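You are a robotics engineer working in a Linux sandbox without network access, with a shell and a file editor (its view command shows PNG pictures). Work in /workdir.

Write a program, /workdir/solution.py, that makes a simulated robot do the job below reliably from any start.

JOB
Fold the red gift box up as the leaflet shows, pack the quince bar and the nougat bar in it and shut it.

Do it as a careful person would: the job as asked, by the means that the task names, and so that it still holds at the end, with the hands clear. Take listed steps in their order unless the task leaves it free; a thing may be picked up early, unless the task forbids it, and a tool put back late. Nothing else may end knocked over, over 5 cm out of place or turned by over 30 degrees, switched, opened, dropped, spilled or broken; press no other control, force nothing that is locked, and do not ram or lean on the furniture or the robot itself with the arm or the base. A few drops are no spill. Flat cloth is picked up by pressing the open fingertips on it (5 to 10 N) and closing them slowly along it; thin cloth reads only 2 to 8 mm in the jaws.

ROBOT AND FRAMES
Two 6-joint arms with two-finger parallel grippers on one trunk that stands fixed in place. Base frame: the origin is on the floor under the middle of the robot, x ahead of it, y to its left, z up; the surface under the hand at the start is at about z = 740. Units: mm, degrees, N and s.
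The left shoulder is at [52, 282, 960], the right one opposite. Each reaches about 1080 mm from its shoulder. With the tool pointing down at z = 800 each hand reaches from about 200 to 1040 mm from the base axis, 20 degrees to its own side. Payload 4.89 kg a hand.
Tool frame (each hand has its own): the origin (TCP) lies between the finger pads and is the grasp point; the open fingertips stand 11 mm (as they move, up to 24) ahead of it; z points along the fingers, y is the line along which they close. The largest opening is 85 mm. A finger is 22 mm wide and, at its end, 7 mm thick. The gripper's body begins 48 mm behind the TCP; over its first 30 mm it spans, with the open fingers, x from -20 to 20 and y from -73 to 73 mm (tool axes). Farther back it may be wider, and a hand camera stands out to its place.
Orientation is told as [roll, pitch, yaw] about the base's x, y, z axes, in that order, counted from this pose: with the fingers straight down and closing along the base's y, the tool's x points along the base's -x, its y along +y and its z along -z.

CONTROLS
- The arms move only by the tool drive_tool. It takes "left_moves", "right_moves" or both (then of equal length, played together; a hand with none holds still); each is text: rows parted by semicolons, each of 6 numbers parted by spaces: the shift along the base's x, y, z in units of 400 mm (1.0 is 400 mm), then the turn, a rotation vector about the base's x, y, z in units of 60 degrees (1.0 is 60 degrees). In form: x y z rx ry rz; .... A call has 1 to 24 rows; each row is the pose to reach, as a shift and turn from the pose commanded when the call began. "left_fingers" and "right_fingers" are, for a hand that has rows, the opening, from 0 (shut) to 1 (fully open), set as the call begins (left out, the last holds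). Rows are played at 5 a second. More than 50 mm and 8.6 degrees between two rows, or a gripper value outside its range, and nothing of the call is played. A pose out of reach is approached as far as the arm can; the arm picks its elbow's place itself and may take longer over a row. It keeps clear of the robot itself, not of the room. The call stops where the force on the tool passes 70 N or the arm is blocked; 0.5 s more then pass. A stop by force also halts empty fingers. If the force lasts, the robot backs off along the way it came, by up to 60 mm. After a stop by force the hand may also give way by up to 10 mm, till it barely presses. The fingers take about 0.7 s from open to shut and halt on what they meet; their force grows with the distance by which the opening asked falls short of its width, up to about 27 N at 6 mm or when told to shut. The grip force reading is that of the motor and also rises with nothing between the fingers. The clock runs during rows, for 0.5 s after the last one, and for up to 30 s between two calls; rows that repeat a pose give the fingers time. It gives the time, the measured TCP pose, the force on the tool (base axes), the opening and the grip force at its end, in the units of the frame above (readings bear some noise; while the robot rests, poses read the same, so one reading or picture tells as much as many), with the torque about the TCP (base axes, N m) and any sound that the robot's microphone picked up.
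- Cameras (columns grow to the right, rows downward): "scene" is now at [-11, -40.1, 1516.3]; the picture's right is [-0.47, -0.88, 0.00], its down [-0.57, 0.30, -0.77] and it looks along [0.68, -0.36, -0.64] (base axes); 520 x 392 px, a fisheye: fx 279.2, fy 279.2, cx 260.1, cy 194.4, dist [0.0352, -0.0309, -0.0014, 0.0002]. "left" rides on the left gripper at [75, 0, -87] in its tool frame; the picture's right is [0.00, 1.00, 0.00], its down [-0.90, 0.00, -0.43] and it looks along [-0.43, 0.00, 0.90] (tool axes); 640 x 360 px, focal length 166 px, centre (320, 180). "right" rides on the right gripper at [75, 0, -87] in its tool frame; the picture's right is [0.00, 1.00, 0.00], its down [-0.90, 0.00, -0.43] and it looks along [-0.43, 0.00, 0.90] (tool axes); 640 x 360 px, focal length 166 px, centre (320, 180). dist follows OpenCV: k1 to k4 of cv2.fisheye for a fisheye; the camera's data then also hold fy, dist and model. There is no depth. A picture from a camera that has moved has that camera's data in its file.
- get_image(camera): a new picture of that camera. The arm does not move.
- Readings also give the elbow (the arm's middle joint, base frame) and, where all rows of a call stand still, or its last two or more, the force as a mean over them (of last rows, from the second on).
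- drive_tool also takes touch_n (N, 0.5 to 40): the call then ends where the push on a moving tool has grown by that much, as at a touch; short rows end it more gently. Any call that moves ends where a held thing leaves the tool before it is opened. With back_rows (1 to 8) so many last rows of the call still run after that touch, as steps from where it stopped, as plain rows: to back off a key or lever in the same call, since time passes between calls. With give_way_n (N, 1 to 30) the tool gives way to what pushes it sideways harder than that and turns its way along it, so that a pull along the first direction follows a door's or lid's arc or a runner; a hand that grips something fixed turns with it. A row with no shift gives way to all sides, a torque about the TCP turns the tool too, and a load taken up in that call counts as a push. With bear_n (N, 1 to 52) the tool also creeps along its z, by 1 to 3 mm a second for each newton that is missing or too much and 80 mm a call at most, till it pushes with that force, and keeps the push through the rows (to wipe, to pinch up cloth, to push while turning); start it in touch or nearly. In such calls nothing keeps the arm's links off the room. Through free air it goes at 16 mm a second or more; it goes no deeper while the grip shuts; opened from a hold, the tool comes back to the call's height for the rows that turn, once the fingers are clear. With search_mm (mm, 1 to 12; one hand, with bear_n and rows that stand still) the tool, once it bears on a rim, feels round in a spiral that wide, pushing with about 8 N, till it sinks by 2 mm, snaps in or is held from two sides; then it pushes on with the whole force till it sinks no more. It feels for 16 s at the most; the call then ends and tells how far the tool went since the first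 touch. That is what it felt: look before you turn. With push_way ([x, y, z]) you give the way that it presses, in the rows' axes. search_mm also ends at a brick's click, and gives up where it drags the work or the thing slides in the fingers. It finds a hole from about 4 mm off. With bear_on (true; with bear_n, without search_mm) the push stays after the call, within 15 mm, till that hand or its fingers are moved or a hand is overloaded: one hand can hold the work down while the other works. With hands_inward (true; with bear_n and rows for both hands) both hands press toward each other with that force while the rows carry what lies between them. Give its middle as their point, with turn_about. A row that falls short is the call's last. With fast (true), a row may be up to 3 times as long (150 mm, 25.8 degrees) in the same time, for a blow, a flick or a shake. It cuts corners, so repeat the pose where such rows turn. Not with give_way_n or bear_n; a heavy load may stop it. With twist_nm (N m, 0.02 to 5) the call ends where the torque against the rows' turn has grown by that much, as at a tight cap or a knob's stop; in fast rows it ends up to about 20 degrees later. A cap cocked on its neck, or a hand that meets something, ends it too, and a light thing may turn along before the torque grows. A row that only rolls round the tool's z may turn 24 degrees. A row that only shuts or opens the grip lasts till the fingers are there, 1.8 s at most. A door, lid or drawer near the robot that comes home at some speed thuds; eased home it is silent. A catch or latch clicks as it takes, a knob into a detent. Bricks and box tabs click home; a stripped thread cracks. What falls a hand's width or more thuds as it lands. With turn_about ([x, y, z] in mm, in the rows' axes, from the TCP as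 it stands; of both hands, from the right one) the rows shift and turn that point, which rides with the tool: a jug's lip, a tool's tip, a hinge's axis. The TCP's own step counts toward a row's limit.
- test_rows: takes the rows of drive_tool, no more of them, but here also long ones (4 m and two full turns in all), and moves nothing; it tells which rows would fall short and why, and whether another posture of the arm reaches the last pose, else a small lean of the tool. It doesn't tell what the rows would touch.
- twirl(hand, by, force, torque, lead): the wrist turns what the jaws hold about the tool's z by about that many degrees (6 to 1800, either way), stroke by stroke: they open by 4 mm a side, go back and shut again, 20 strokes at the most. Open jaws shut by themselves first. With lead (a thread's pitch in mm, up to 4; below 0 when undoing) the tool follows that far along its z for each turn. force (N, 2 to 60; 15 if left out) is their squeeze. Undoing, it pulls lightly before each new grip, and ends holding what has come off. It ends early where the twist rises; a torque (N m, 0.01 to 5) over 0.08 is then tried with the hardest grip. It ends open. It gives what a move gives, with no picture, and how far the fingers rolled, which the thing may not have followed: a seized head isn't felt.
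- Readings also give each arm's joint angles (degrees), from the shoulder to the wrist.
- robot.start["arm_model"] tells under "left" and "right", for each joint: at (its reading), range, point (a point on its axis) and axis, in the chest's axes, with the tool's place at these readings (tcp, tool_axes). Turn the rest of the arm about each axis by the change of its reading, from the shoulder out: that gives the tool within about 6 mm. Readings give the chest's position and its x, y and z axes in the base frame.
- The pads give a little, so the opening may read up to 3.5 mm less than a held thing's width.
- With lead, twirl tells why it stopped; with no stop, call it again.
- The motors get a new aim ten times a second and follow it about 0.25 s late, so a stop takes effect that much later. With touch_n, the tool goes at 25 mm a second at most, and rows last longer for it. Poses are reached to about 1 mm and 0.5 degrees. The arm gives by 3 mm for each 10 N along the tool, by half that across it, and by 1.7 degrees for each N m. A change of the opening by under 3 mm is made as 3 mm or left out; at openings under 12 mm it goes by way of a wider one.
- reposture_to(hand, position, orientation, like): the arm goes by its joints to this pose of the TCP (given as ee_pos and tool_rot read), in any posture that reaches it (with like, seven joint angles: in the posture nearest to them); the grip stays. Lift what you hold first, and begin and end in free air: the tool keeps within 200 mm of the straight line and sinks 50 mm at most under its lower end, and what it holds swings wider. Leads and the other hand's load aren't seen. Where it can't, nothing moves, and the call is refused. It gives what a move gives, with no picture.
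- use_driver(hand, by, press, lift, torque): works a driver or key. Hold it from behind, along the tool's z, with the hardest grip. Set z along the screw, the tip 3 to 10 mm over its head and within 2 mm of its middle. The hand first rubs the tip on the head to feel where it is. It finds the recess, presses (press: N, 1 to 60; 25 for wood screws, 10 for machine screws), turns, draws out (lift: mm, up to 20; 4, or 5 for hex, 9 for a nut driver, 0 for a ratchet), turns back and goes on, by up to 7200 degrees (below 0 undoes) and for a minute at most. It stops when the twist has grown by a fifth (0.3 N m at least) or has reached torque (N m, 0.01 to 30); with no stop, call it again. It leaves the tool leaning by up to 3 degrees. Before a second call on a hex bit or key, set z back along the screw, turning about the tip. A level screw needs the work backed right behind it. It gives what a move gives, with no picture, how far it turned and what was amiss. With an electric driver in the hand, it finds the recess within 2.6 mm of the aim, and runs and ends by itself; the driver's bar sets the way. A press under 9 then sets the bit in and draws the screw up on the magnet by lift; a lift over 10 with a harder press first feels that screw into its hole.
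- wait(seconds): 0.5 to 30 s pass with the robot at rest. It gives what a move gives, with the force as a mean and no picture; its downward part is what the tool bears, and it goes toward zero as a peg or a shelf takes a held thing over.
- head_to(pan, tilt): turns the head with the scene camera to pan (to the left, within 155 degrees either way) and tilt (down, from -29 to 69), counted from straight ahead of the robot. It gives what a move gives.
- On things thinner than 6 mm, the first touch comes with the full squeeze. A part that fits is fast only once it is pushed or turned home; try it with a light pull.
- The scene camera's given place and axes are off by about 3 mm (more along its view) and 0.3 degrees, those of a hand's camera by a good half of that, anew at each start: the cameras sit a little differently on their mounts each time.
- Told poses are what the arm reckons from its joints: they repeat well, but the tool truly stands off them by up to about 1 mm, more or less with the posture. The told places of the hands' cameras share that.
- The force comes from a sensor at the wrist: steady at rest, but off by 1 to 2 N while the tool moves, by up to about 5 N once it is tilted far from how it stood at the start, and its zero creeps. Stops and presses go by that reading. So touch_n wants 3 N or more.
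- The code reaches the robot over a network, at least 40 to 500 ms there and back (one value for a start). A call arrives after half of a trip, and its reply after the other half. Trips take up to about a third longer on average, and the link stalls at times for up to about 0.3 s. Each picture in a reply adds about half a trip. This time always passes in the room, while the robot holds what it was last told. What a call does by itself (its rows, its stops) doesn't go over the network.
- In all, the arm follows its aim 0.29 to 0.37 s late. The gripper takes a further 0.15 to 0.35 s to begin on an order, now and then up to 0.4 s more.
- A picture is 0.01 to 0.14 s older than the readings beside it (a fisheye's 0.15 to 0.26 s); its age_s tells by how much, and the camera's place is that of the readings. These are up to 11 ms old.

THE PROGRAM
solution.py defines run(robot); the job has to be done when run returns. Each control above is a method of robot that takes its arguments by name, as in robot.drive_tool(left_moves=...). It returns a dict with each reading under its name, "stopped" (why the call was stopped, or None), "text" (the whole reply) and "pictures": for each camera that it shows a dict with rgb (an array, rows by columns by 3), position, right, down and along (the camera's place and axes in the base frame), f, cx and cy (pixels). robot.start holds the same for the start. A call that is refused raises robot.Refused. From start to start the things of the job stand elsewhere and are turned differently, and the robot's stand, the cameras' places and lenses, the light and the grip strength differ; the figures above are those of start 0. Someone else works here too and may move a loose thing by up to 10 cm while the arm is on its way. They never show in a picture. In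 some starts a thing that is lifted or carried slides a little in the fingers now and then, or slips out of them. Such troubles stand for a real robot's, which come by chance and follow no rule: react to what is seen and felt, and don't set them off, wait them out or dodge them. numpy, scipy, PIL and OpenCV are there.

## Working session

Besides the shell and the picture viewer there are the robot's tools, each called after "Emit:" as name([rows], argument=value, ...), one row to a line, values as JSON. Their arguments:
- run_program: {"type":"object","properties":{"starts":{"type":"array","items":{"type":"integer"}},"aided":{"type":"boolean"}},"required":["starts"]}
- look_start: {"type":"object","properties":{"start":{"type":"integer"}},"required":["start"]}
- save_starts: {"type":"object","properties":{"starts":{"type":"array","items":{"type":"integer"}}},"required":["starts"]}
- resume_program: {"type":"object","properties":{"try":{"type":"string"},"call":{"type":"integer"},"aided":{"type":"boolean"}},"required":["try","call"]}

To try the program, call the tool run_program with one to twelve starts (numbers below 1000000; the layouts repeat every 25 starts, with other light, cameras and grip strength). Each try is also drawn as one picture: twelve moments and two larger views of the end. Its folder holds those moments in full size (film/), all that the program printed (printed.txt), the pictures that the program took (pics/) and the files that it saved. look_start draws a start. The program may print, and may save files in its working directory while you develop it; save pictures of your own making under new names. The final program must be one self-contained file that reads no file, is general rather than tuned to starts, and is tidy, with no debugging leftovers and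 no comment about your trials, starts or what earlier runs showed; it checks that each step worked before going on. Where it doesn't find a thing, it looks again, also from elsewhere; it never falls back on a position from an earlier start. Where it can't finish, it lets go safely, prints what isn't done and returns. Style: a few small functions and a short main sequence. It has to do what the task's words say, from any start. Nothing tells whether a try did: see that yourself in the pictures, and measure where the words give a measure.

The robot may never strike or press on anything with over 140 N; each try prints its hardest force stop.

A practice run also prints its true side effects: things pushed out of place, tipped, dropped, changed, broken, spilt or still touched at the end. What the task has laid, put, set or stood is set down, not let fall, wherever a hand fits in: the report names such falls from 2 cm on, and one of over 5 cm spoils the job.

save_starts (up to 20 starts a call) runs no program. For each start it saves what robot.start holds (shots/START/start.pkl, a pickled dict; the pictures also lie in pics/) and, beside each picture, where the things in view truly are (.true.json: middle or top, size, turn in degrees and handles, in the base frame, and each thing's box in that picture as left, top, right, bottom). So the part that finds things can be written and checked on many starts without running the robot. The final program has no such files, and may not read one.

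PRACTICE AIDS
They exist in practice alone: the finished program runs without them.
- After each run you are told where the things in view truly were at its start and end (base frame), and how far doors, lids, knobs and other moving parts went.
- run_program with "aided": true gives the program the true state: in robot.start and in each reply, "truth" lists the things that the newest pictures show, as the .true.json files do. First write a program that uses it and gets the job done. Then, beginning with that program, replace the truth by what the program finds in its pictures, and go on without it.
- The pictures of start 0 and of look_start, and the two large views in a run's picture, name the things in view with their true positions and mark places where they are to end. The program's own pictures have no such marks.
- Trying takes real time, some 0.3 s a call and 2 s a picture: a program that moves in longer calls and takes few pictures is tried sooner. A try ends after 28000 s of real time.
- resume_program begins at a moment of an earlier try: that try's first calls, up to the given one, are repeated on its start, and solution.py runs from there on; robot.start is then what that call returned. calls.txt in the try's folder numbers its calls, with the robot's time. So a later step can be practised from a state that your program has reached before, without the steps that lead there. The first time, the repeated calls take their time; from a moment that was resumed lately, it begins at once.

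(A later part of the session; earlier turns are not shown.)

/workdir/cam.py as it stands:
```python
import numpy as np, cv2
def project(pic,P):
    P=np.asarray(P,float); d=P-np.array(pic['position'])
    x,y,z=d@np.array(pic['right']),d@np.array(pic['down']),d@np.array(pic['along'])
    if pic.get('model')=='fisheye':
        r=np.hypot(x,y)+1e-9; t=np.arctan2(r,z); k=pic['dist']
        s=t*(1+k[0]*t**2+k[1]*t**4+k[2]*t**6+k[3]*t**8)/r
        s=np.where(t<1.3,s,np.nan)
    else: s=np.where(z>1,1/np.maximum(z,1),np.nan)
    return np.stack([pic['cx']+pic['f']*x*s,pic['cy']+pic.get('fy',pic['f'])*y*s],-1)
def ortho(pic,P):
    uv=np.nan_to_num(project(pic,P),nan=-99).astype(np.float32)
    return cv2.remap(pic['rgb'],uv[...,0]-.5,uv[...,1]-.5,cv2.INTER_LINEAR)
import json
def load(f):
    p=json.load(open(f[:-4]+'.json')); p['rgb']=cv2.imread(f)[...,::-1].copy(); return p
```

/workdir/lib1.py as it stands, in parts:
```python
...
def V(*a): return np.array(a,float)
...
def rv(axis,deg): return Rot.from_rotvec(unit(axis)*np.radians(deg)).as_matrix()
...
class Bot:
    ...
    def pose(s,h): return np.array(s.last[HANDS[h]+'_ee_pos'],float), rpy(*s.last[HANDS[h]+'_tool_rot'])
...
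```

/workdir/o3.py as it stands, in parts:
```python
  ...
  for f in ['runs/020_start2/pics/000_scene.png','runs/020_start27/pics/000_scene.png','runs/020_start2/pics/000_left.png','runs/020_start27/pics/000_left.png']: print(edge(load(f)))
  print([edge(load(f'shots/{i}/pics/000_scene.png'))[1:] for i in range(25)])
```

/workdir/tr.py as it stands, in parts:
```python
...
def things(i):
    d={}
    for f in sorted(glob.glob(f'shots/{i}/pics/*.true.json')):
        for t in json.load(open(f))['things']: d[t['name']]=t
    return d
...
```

Emit:
resume_program(try="runs/025_start2", call=150, aided=true)

```text
start 2: the program ran to its end; ended at 365 s after 102 calls; force stops 0; side effects: none; picture: runs/027_start2/film.png
truly, at the start (base frame, mm): red gift box middle [707.0, 56.0, 741.0], turned -102.0 degrees; quince bar middle [464.0, -151.0, 757.0], turned 179.0 degrees; red gift box inside top [711.0, 55.0, 742.0], turned -102.0 degrees; nougat bar middle [458.0, -235.0, 756.0], turned 172.0 degrees; red gift box left front ear middle [649.0, 184.0, 741.0], turned to -0.0 degrees (shut 90.0, open 0.0); red gift box left wall top middle [740.0, 206.0, 741.0], turned to 0.0 degrees (shut 90.0, open 0.0); red gift box left inner wall middle [747.0, 237.0, 741.0], turned to 0.0 degrees (shut 90.0, open 0.0); red gift box left outer wall middle [734.0, 174.0, 741.0], turned to -0.0 degrees (shut 90.0, open 0.0); red gift box front wall middle [624.0, 74.0, 741.0], turned to 0.0 degrees (shut 90.0, open 0.0); sweets board middle [461.0, -193.0, 744.0], turned 176.0 degrees; red gift box left back ear middle [814.0, 148.0, 741.0], turned to 0.0 degrees (shut 90.0, open 0.0); red gift box right front ear middle [601.0, -36.0, 741.0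], turned to -0.0 degrees (shut 90.0, open 0.0); red gift box right inner wall middle [668.0, -125.0, 741.0], turned to 0.0 degrees (shut 90.0, open 0.0); red gift box back wall middle [792.0, 37.0, 741.0], turned to -0.0 degrees (shut 90.0, open 0.0); red gift box right wall top middle [674.0, -94.0, 741.0], turned to 0.0 degrees (shut 90.0, open 0.0); red gift box right outer wall middle [681.0, -62.0, 741.0], turned to -0.0 degrees (shut 90.0, open 0.0)
truly, at the end (base frame, mm): red gift box middle [648.0, 67.0, 741.0], turned -98.0 degrees; nougat bar middle [458.0, -235.0, 756.0], turned 172.0 degrees; red gift box left wall top middle [661.0, 155.0, 801.0], turned to 87.1 degrees (shut 90.0, open 0.0); red gift box lid middle [648.0, 67.0, 799.0], turned to 90.8 degrees (shut 90.0, open 0.0); red gift box left lid wing middle [659.0, 148.0, 776.0], turned to 92.9 degrees (shut 90.0, open 0.0); red gift box left outer wall middle [661.0, 157.0, 771.0], turned to 89.6 degrees (shut 90.0, open 0.0); red gift box left inner wall middle [660.0, 152.0, 772.0], turned to 92.2 degrees (shut 90.0, open 0.0); red gift box right wall top middle [635.0, -21.0, 801.0], turned to 84.1 degrees (shut 90.0, open 0.0); red gift box left front ear middle [627.0, 160.0, 772.0], turned to 89.5 degrees (shut 90.0, open 0.0); red gift box tuck flap middle [594.0, 75.0, 770.0], turned to 88.6 degrees (shut 90.0, open 0.0); red gift box front wall middle [589.0, 76.0, 770.0], turned to 83.9 degrees (shut 90.0, open 0.0); red gift box right lid wing middle [635.0, -13.0, 776.0], turned to 94.1 degrees (shut 90.0, open 0.0); red gift box right inner wall middle [635.0, -18.0, 772.0], turned to 95.2 degrees (shut 90.0, open 0.0); red gift box right outer wall middle [635.0, -23.0, 771.0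], turned to 89.6 degrees (shut 90.0, open 0.0); red gift box back wall middle [703.0, 59.0, 771.0], turned to 91.3 degrees (shut 90.0, open 0.0); sweets board middle [461.0, -193.0, 744.0], turned 176.0 degrees
truly, parts that move: red gift box left front ear turns from 90 (shut) to 0 (open) degrees: -0 at the start, -0 to 89.5 on the way, 89.5 at the end; red gift box left wall top turns from 90 (shut) to 0 (open) degrees: 0 at the start, 0 to 87.1 on the way, 87.1 at the end; red gift box left inner wall turns from 90 (shut) to 0 (open) degrees: 0 at the start, 0 to 97.3 on the way, 92.2 at the end; red gift box left outer wall turns from 90 (shut) to 0 (open) degrees: -0 at the start, -0 to 89.9 on the way, 89.6 at the end; red gift box front wall turns from 90 (shut) to 0 (open) degrees: 0 at the start, 0 to 90 on the way, 83.9 at the end; red gift box left back ear turns from 90 (shut) to 0 (open) degrees: 0 at the start, 0 to 89.5 on the way, 89.5 at the end; red gift box right front ear turns from 90 (shut) to 0 (open) degrees: -0 at the start, -0 to 90 on the way, 89.5 at the end; red gift box right inner wall turns from 90 (shut) to 0 (open) degrees: 0 at the start, 0 to 104.2 on the way, 95.2 at the end
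  0.6]
wing rest t295 [650.0, 69.0, 741.0] -98.0 0 bw=84 liw=96 llw=93 lwt=84 l=0 riw=95 rwt=84 tf=60 F [-1.2  1.  -1.3] [ 0.6 -0.4  0.2]
wing over t309 [651.0, 69.0, 741.0] -98.0 0 liw=96 llw=93 lwt=84 l=0 riw=95 rlw=137 rwt=84 tf=60 F [-0.2  1.9 -0.1] [ 0.5 -2.6  1.4]
wing pinched 6.8 t312 [650.0, 69.0, 741.0] -98.0 0 liw=96 llw=93 lwt=84 l=0 riw=95 rlw=172 rwt=84 tf=60 F [-2.8  2.8 -0.5] [ 2.7 -3.6  1.9]
wing rest t316 [651.0, 69.0, 741.0] -98.0 0 bw=86 liw=96 llw=93 lwt=84 l=-1 riw=95 rlw=94 rwt=84 F [-0.9  1.2 -0.4] [ 0.6 -1.3  1. ]
press [-2.7  0.5 13.2]
   !! ik 1 -12.916141394835677 [ -0.3  27.5   0.   49.   35.7 -76.7] [ 22.4  68.4 105.  149.9  79.4 -61.5]
   >> 327.1 right hand out of reach, approached as far as the arm can: row 11 (row 11: joint 3 at its end (1 is at the shoulder); short by 6.0 mm and 2.0 degrees)
lid 34 t329 [651.0, 69.0, 741.0] -98.0 0 fw=87 llw=93 lwt=87 l=32 riw=95 rlw=94 rwt=84 tf=60 F [-0.8  1.7 12.8] [ 1.9 -0.3  0. ]
   >> 332.7 stopped in row 2 (right hand): the held thing left the tool; the commanded pose is now the measured one
squeezed t333 [645.0, 69.0, 741.0] -100.0 0 fw=87 llw=93 lwt=87 l=34 riw=95 rlw=94 rwt=84 tf=70 F [-0.3  1.5  0.5] [0.9 0.6 0.6]
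squeezed t336 [644.0, 68.0, 741.0] -100.0 0 fw=87 llw=93 lwt=87 l=41 riw=95 rlw=94 rwt=84 tf=91 F [-0.8  1.2  0.5] [0.4 0.7 1.2]
squeezed t338 [649.0, 68.0, 741.0] -98.0 0 fw=86 llw=93 lwt=87 l=46 riw=95 rlw=94 rwt=84 tf=102 F [-1.   1.1  0.6] [-0.9 -0.4  1.4]
squeezed t340 [650.0, 68.0, 741.0] -98.0 0 fw=86 llw=93 lwt=87 l=50 riw=95 rlw=94 rwt=84 tf=117 F [0.  1.  0.3] [-1.1 -0.7  1.7]
entered t343 [651.0, 67.0, 741.0] -97.0 0 fw=86 llw=93 lwt=87 l=67 riw=95 rlw=94 rwt=84 tf=116 F [-0.5  1.1  0.3] [-0.4 -2.2  1.1]
turned t347 [648.0, 67.0, 741.0] -98.0 0 fw=84 llw=93 lwt=87 l=73 riw=95 rlw=94 rwt=84 tf=98 F [-1.4  0.4 -0.7] [ 0.3 -0.4  1.3]
lid 85 t349 [648.0, 67.0, 741.0] -98.0 0 fw=84 llw=93 lwt=87 l=85 riw=95 rlw=94 rwt=84 tf=93 F [-0.9  0.7 -0.4] [ 0.3 -0.2  0.6]
lid 90 t351 [648.0, 67.0, 741.0] -98.0 0 fw=84 llw=93 lwt=87 l=90 riw=95 rlw=94 rwt=84 tf=89 F [-1.1  0.8 -0.5] [0.6 0.3 0.1]
lid 94 t353 [648.0, 67.0, 741.0] -98.0 0 fw=84 llw=93 lwt=87 l=91 riw=95 rlw=94 rwt=84 tf=89 F [-1.2  0.7 -0.4] [ 1.8 -0.5  6.7]
let go t356 [648.0, 67.0, 741.0] -98.0 0 fw=84 llw=93 lwt=87 l=91 riw=95 rlw=94 rwt=84 tf=89 F [-1.2  0.8 -0.4] [ 0.9  0.5 -0.3]
end t364 [648.0, 67.0, 741.0] -98.0 0 fw=84 llw=93 lwt=87 l=91 riw=95 rlw=94 rwt=84 tf=89 F [-0.7  1.  -1.4] [ 0.9  0.3 -0.3]
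```

```bash
cd /workdir
cp steps.py steps_027.py; cp lib1.py lib1_027.py
for r in 004 005; do echo "== $r"; sed -n '/^def run/,$p' runs/${r}_start3/solution.py | head -30 | cut -c1-220; head -c 1500 runs/${r}_start3/printed.txt; done; grep -l "drag\|slide" runs/*/solution.py
```

```text
== 004
def run(robot):
    b=Bot(robot)
    T={t['name']:t for t in robot.start['truth']} if isinstance(robot.start['truth'],list) else robot.start['truth']
    print(robot.start['truth'])
    c=np.array([973,-290,873.]); yaw=33
    Z=rv([0,0,1],yaw)
    pics=[]
    r=b.go(right=(c+Z@[-250,0,130],rpy(0,-40,yaw)),verbose=True)
    print(r.keys(), r['pictures'].keys())
    pics.append(b.pic('right'))
    for dy in(-130,0,130):
      for dz,dx in((110,-55),(25,-95)):
        b.go(right=(c+Z@[dx-20,dy,dz-30],rpy(0,-40,yaw)))
        pics.append(b.pic('right'))
    b.go(right=(c+Z@[-250,0,180],rpy(0,0,0)))
    c=np.array([691,93,741.]); 
    for dx,dy,yaw in((0,0,0),(0,-100,0),(100,-50,0),(-100,-50,0)):
        b.go(left=(c+[dx,dy,130],rpy(0,25,yaw)))
        pics.append(b.pic('left'))
    pickle.dump(pics,open('pics1.pkl','wb'))
[{'name': 'red gift box', 'centre': [691.0, 93.0, 741.0], 'size': [181.0, 112.0, 2.0], 'yaw': -160.0, 'tilt': 0, 'foot_top_z': [740.0, 742.0]}, {'name': 'quince bar', 'centre': [472.0, -175.0, 757.0], 'size': [95.0, 40.0, 18.0], 'yaw': 49.0, 'tilt': 0, 'foot_top_z': [748.0, 766.0]}, {'name': 'red gift box inside', 'top': [693.0, 90.0, 742.0], 'size': [142.0, 86.0], 'yaw': -160.0}, {'name': 'nougat bar', 'centre': [412.0, -116.0, 756.0], 'size': [90.0, 36.0, 17.0], 'yaw': 42.0, 'tilt': 0, 'foot_top_z': [748.0, 765.0]}, {'name': 'red gift box right front ear', 'centre': [556.0, 133.0, 741.0], 'handles': [[539.0, 123.0, 741.0]], 'moves': 'turns', 'axis': [-0.35, 0.94,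 0.0], 'pivot': [578.0, 144.0, 741.0], 'now': -0.0, 'shut_open': [90.0, 0.0]}, {'name': 'red gift box front wall', 'centre': [662.0, 174.0, 741.0], 'moves': 'turns', 'axis': [0.94, 0.35, 0.0], 'pivot': [672.0, 146.0, 741.0], 'now': 0.0, 'shut_open': [90.0, 0.0]}, {'name': 'red gift box right lid wing', 'centre': [653.0, -105.0, 741.0], 'handles': [[637.0, -123.0, 741.0]], 'moves': 'turns', 'axis': [-0.35, 0.94, 0.0], 'pivot': [673.0, -95.0, 741.0], 'now': 0.0, 'shut_open': [90.0, 0.0]}, {'name': 'red gift box tuck flap', 'centre': [780.0, -143.0, 741.0], 'handles': [[786.0, -161.0, 741.0]], 'moves': 'turns', 'axis': [-0.94, -0.35, 0.0], 'pivot': [770.0, -118.0, 741.0], 'now': -0.0, 'shut_open': [90.0, 0.0]}, {'name': 'red gift box right outer wall', 'centre': [578.0, 51.0, 741.0], 'moves': 'turns', 'axis': [-0.35, 0== 005
def run(robot):
    b=Bot(robot)
    c=np.array([973,-290,873.]); yaw=-57
    Z=rv([0,0,1],yaw)
    pics=[]
    b.go(right=(np.array([450,-450,1100.]),rpy(0,0,0)))
    r=b.go(left=(c+Z@[-250,0,80],rpy(0,-40,yaw)),verbose=True)
    pics.append(b.pic('left'))
    for dy in(-130,0,130):
      for dz,dx in((110,-55),(25,-95)):
        b.go(left=(c+Z@[dx-30,dy,dz-30],rpy(0,-40,yaw)))
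        pics.append(b.pic('left'))
    b.go(left=(c+Z@[-250,0,80],rpy(0,0,0)))
    r=b.r.get_image(camera='scene')
    T={t['name']:t for t in r['truth']}
    print(T['red gift box'])
    c=np.array(T['red gift box']['centre']); yaw=T['red gift box']['yaw']; Z=rv([0,0,1],yaw)
    for dx,dy,h in((0,70,170),(0,0,60),(130,0,60),(-130,0,60),(0,170,60),(0,-80,60),(100,80,40),(100,-80,40)):
        b.go(left=(c+Z@[dx,dy,h]+[30,0,0],rpy(0,25,0)))
        pics.append(b.pic('left'))
    pickle.dump((pics,T),open('pics1.pkl','wb'))
time: 5.2
left_ee_pos: [836.7, -80.4, 953.3]
left_tool_rot: [0.2, -39.7, -57.2]
left_ft_force: [-0.9, -0.7, 0.9]
left_moment: [0.12, 0.02, 0.13]
left_gripper_width: 85.2
left_finger_force: 0.1
left_joint angles: [18.3, 50.2, 0.0, 61.8, 144.9, 66.5, -31.8]
left_elbow: [367.9, 311.2, 1232.0]
right_ee_pos: [450.1, -450.1, 1099.8]
right_tool_rot: [0.0, -0.1, 0.0]
right_ft_force: [0.0, -0.2, 0.3]
right_moment: [0.03, 0.02, 0.01]
right_gripper_width: 85.2
right_finger_force: 0.2
right_joint angles: [-24.4, -17.0, 0.0, 110.6, 93.7, 90.0, -24.4]
right_elbow: [-50.1, -361.9, 1366.1]
left joints allow a turn about the tool's z of: [140.0, -200.0]
chest position: [0.1, 0.1, 960.0]
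chest axes: [[1.0, -0.0001, 0.0], [0.0001, 1.0, 0.0], [0.0, 0.0, 1.0]]
head pan, tilt: [-11.4, 45.2]
{'name': 'red gift box', 'centre': [691.0, 93.0, 741.0], 'size': [181.0, 112.0, 2.0], 'yaw': -160.0, 'tilt': 0, 'foot_top_z': [740.0, 742.0]}
STOP stopped in row 4 (left hand): the force on the tool passed its limit at 86 N (the readings are from after the stop); the commanded pose is now the measured one
runs/018_start2/solution.py
```

```bash
cd /workdir && sed -n '/^def run/,$p' runs/018_start2/solution.py | head -24 | cut -c1-220; grep -A14 "^def slide\|^def drag" runs/018_start2/solution.py | cut -c1-220; head -c 900 runs/018_start2/printed.txt;  sed -n '/^def run/,$p' runs/015_start2/solution.py | head -16 | cut -c1-200; head -c 700 runs/015_start2/printed.txt
```

```text
def run(robot):
    b=Bot(robot)
    def box():
        t=b.truth()['red gift box']; return V(*t['centre'][:2],740),t['yaw']
    def trial(name,pt,w,N,d,rot,step,xdir=-Y,h='left'):
        c,yaw=box(); B=rv(Z,yaw); R=B@frame(-Z,xdir); p=c+B@V(*pt,0)+Z*tip(w)
        g=lambda *a,**k: b.go(**{h:a[0]},**k)
        g((p+Z*12,R),lf=w,hold=2); g((p+Z*(1.8-N/2.4),R),step=5,hold=1); f0=b.force(h)
        p=b.cmd[h][0]; n=int(max(np.linalg.norm(d),abs(rot)*2)/step)
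        g([(p+V(*d,0)*s,rv(Z,rot*s)@R) for s in np.linspace(0,1,n+1)[1:]],hold=1); f=b.force(h)
        g((b.cmd[h][0]+Z*20,b.cmd[h][1]))
        c2,y2=box(); moved=c2+rv(Z,y2)@V(*pt,0)-c-B@V(*pt,0)
        print(name,'N',f0[2],f,'asked',d,rot,'got',moved[:2],y2-yaw)
    b.go(right=(V(450,-400,1000),rpy(0,0,0)),left=(V(700,100,850),rpy(0,0,0)))
    trial('tr',(0,45),0,4,(0,-50),0,5)
    trial('tr',(0,45),0,10,(0,50),0,5)
    trial('tr',(0,45),0,10,(0,-50),0,20)
    trial('tr open',(0,45),70,20,(0,50),0,5)
    trial('rot base',(0,0),85,10,(0,0),-20,5)
    trial('rot base',(0,0),85,3,(0,0),20,5)
    trial('rot inner',(-185,0),85,10,(0,0),15,5,xdir=-X)
    trial('rot outer',(-120,0),85,10,(0,0),-15,5,xdir=-X)
    trial('rot backwall',(0,86),85,10,(0,0),-15,5)
    trial('rot crease',(0,56),85,10,(0,0),15,5,xdir=-X)
tr N 3.3 [-0.2  1.8  5. ] asked (0, -50) 0 got [  3. -27.] 0.0
tr N 7.7 [-0.1 -3.   8.3] asked (0, 50) 0 got [ 1.8 38.2] -1.0
tr N 7.1 [-0.5  2.9  8.3] asked (0, -50) 0 got [  2.2 -19.2] 1.0
   >> 32.4 stopped in row 1 (left hand): the held thing left the tool; the commanded pose is now the measured one
tr open N 16.0 [-0.3 -3.7 13.4] asked (0, 50) 0 got [-2.2 36.2] -1.0
rot base N 9.6 [ 1.5 -2.5  8.8] asked (0, 0) -20 got [-1.  1.] 0.0
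rot base N 3.3 [0.2 0.  2.9] asked (0, 0) 20 got [ 0. -1.] 0.0
rot inner N 7.9 [-0.5 -1.4  7.5] asked (0, 0) 15 got [ 0.4 -0.3] 13.0
rot outer N 8.1 [0.5 0.5 7.9] asked (0, 0) -15 got [-0.1  0.8] -11.0
rot backwall N 8.0 [ 1.5 -1.8  7.3] asked (0, 0) -15 got [-0.3 -0.5] -1.0
rot crease N 6.7 [0.9 1.2 7.8] asked (0, 0) 15 got [ 0.2 -0. ] 1.0
drag inner N 5.0 [-3.3  0.3  5.6] asked (40, 0) 0 got [32.5 -0.1] -3.0
def run(robot):
    b=Bot(robot)
    T=b.truth(); t=T['red gift box']; c=V(*t['centre'][:2],740); yaw=t['yaw']; B=rv(Z,yaw)
    def at(pt,R,off): return (c+B@V(*pt)-B@R@V(*off),B@R)
    RH=frame(-Z,Y)
    RH=frame(-Z,-Y)
    oh=(0,0,tip(70))
    b.go(right=at((0,30,60),RH,oh),left=(V(450,350,950),rpy(0,0,0)),rf=70,lf=0)
    b.go(right=at((0,30,8),RH,oh))
    b.go(right=at((0,30,-5),RH,oh),step=2,touch_n=4)
    z=b.pose('right')[0][2]-740-tip(70)-4
    b.go(right=at((0,30,z),RH,oh),hold=1); print(b.force('right'))
    c0,y0=c,yaw; path=[]
    for s in np.linspace(0,1,13)[1:]:
        c=c0+(V(631,132,740)-c0)*s; yaw=y0+(-134.6-y0)*s; B=rv(Z,yaw); path.append(at((0,30,z),RH,oh))
    b.go(right=path,hold=1); print(b.force('right')); T=b.show('slid')
[-2.3  0.9  7.8]
[ 2.6 -2.2  7.3]
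slid | [640.0, 113.0, 741.0] -121.0 0 {}
[-3.6 -1.7 15.9]
below [ -29.5 -135.1  -11.6] [ 0.2 -1.4  0.4] [ 3.1 -2.5 15.8]
 | [639.0, 113.0, 741.0] -121.0 0 {}
30 [-30.  -99.8  25. ] [-0.7 -2.7 -1.7] [ 3.4 -1.7 17.1]
 | [640.0, 113.0, 743.0] -121.0 2 {'bw': 2.0, 'fw': 26.6}
released [ -29.4 -105.    -8.6] [ 0.4 -1.8  0.9] [ 2.5 -1.6 15.8]
 | [640.0, 113.0, 741.0] -121.0 0 {'fw': 10.4}
50 [-29.7 -89.   39.2] [ 0.  -2.3 -1.1] [ 2.8 -0.9 16.3]
 | [640.0, 113.0, 742.0] -121.0 1 {'bw': 1.4, 'fw': 46.7}
released [ -29.5 -105.     8.8] [ 0.7 -0.8  0.5] [ 2.6 -0.8 15.6]
 | [640.0, 113.0, 741.0] -121.0 0 {'fw': 21.6}
70 [-29.5 -73.8  47.9] [ 1.1 -2.8 -1.5] [ 2.  -0.4 1
```

```bash
cd /workdir
cat > o4.py <<'EOF'
from cam import *; from tr import things
T=[]
xs=np.arange(1250,250,-4.); ys=np.arange(600,-600,-4.)
P=np.stack(list(np.meshgrid(xs,ys,indexing='ij'))+[np.full((len(xs),len(ys)),740.)],-1)
for i in range(25):
    im=ortho(load(f'shots/{i}/pics/000_scene.png'),P)[...,::-1].copy()
    px=lambda x,y:(int((600-y)/4),int((1250-x)/4))
    cv2.circle(im,px(60,-420),230,(255,0,0),1); cv2.circle(im,px(645,153),3,(0,255,255),-1)
    cv2.putText(im,str(i),(3,14),0,.5,(255,255,0),2); T.append(im)
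cv2.imwrite('v/a.png',np.vstack([np.hstack(T[i:i+5]) for i in range(0,25,5)]))
EOF
python3 o4.py
```

```text
(no output)
```

View /workdir/v/a.png

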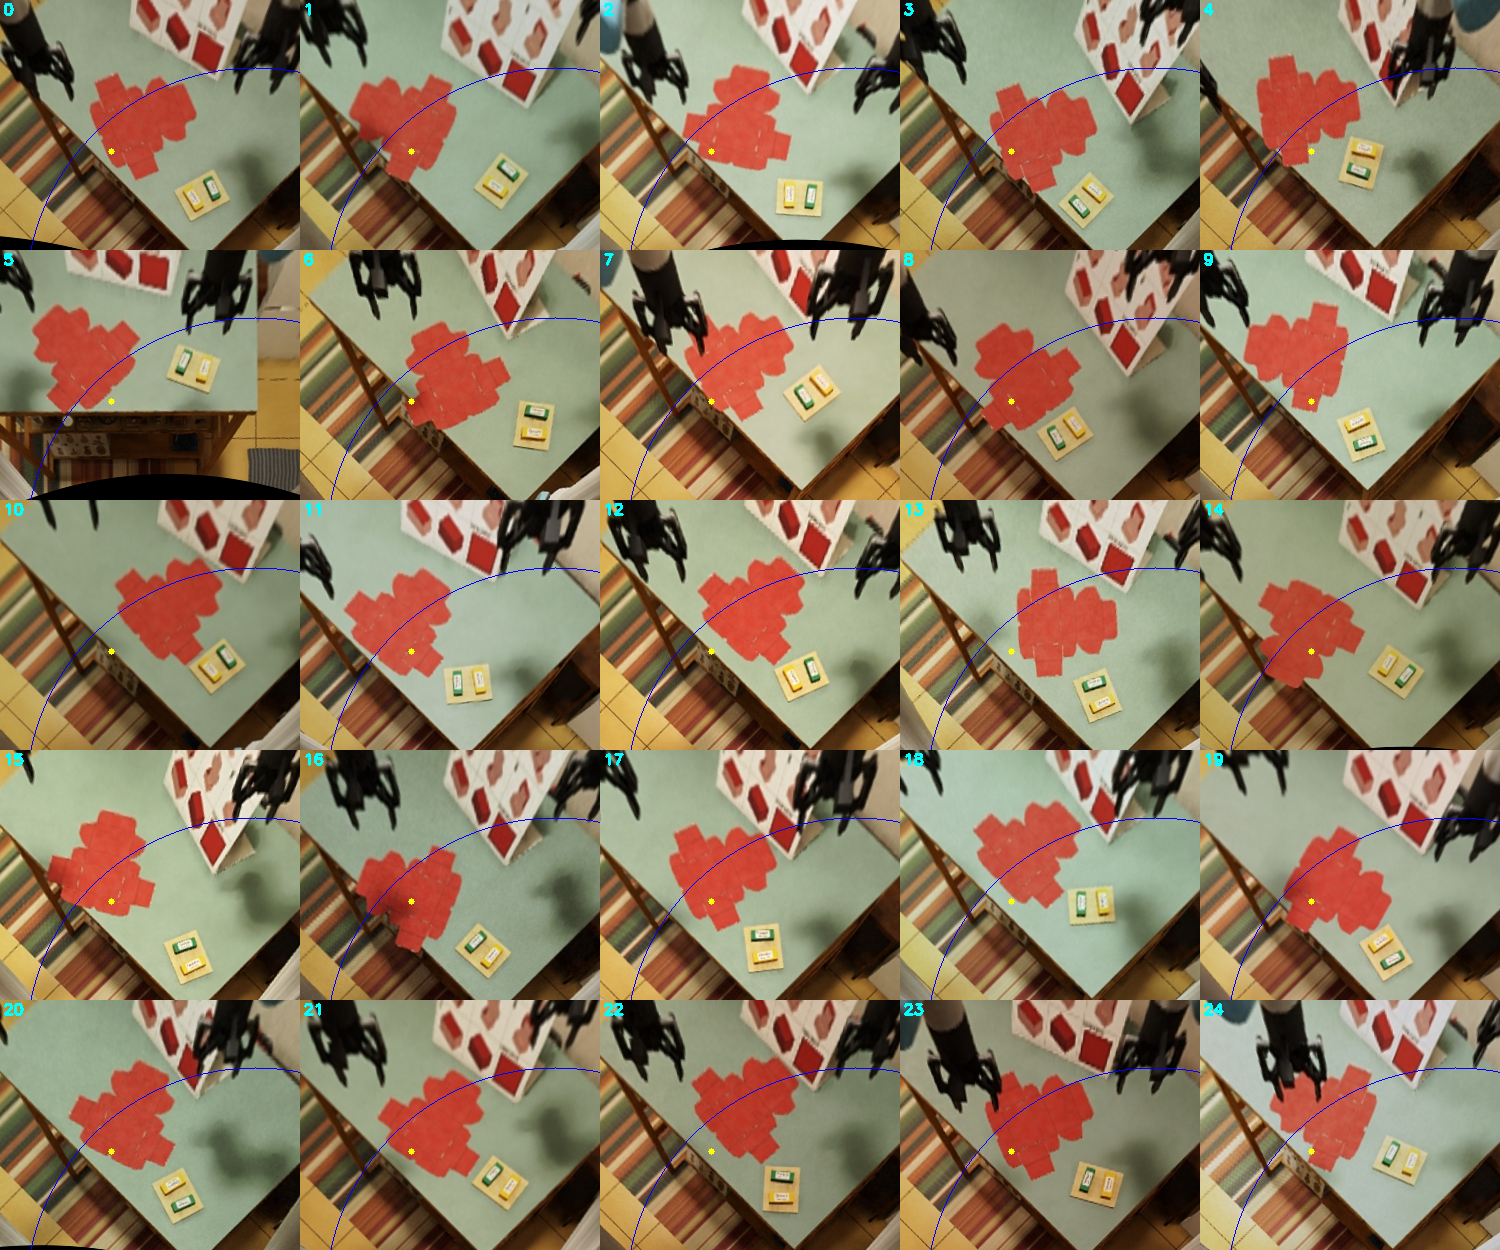

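```bash
cd /workdir && grep gripped runs/027_start2/printed.txt; cat > o5.py <<'EOF'
from cam import *; from tr import things
from lib1 import rv,Z,V
import glob
S={}
def samp(name,cam,pic,t,pts,z):
    P=np.c_[np.array(pts,float),np.zeros(len(pts))]@rv(Z,t['yaw']).T+V(*t['centre'][:2],z)
    uv=project(pic,P); h,w=pic['rgb'].shape[:2]
    ok=(uv[:,0]>0)&(uv[:,0]<w)&(uv[:,1]>0)&(uv[:,1]<h)
    if ok.sum():
        c=np.median(ortho(pic,P[ok][None])[0],0)
        if c.max()>45: S.setdefault((name,cam),[]).append(c)
for i in range(25):
    T=things(i)
    for c in('scene','left','right'):
        pic=load(f'shots/{i}/pics/000_{c}.png'); k='scene' if c=='scene' else 'hand'
        samp('blank',k,pic,T['red gift box'],[(0,0),(50,50),(-50,50),(0,150),(120,0),(-120,0)],742)
        samp('table',k,pic,T['red gift box'],[(190,150),(-190,150),(200,100),(-200,100),(150,250)],740)
        for n,z in(('quince bar',766),('nougat bar',765)): samp(n,k,pic,T[n],[(39,0),(-39,0),(39,8),(-39,-8)],z); samp('label',k,pic,T[n],[(0,7),(10,-7),(-10,7)],z)
        if 'sweets board' in T: samp('board',k,pic,T['sweets board'],[(0,0),(40,0),(-40,0),(0,80),(0,-80)],748)
for k in sorted(S):
    a=np.array(S[k]); q=lambda v:np.round(np.percentile(v,[3,50,97]),2)
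    print(k,len(a),'r',q(a[:,0]),'g/r',q(a[:,1]/a[:,0]),'b/r',q(a[:,2]/a[:,0]))
EOF
python3 o5.py | sed 's/np.float64//g'; python3 - <<'EOF'
import cv2,numpy as np
ims=[cv2.resize(cv2.imread(f'/workdir/shots/{i}/pics/000_right.png'),None,fx=.5,fy=.5,interpolation=cv2.INTER_AREA) for i in range(16)]
cv2.imwrite('/workdir/v/a.png',np.vstack([np.hstack(ims[i:i+4]) for i in range(0,16,4)]))
EOF
```

```text
gripped 40.0 23.1
('blank', 'hand') 50 r [160.1 207.2 252.5] g/r [0.3 0.4 0.5] b/r [0.2 0.3 0.4]
('blank', 'scene') 25 r [182.3 197.  220. ] g/r [0.3 0.4 0.4] b/r [0.2 0.3 0.3]
('board', 'hand') 46 r [190.1 220.  254.8] g/r [0.9 0.9 1. ] b/r [0.6 0.7 0.8]
('board', 'scene') 23 r [192.  208.  235.7] g/r [0.8 0.9 1. ] b/r [0.5 0.6 0.7]
('label', 'hand') 88 r [180.1 222.  254.4] g/r [0.9 1.  1. ] b/r [0.8 0.9 1. ]
('label', 'scene') 50 r [178.  206.5 247.6] g/r [0.9 1.  1. ] b/r [0.7 0.8 0.9]
('nougat bar', 'hand') 46 r [ 60.4  92.5 130.7] g/r [1.4 1.7 2.3] b/r [0.9 1.1 1.3]
('nougat bar', 'scene') 25 r [ 59.8  80.  141.9] g/r [1.1 1.6 1.8] b/r [0.7 0.9 1.1]
('quince bar', 'hand') 46 r [193.4 227.2 254.3] g/r [0.9 0.9 1. ] b/r [0.2 0.4 0.7]
('quince bar', 'scene') 25 r [193.9 214.5 249.1] g/r [0.8 0.9 0.9] b/r [0.2 0.3 0.5]
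('table', 'hand') 48 r [107.3 182.5 222.4] g/r [0.9 1.1 1.1] b/r [0.7 0.9 1. ]
('table', 'scene') 25 r [132.2 158.  188.4] g/r [0.9 1.1 1.1] b/r [0.7 0.9 1. ]
```

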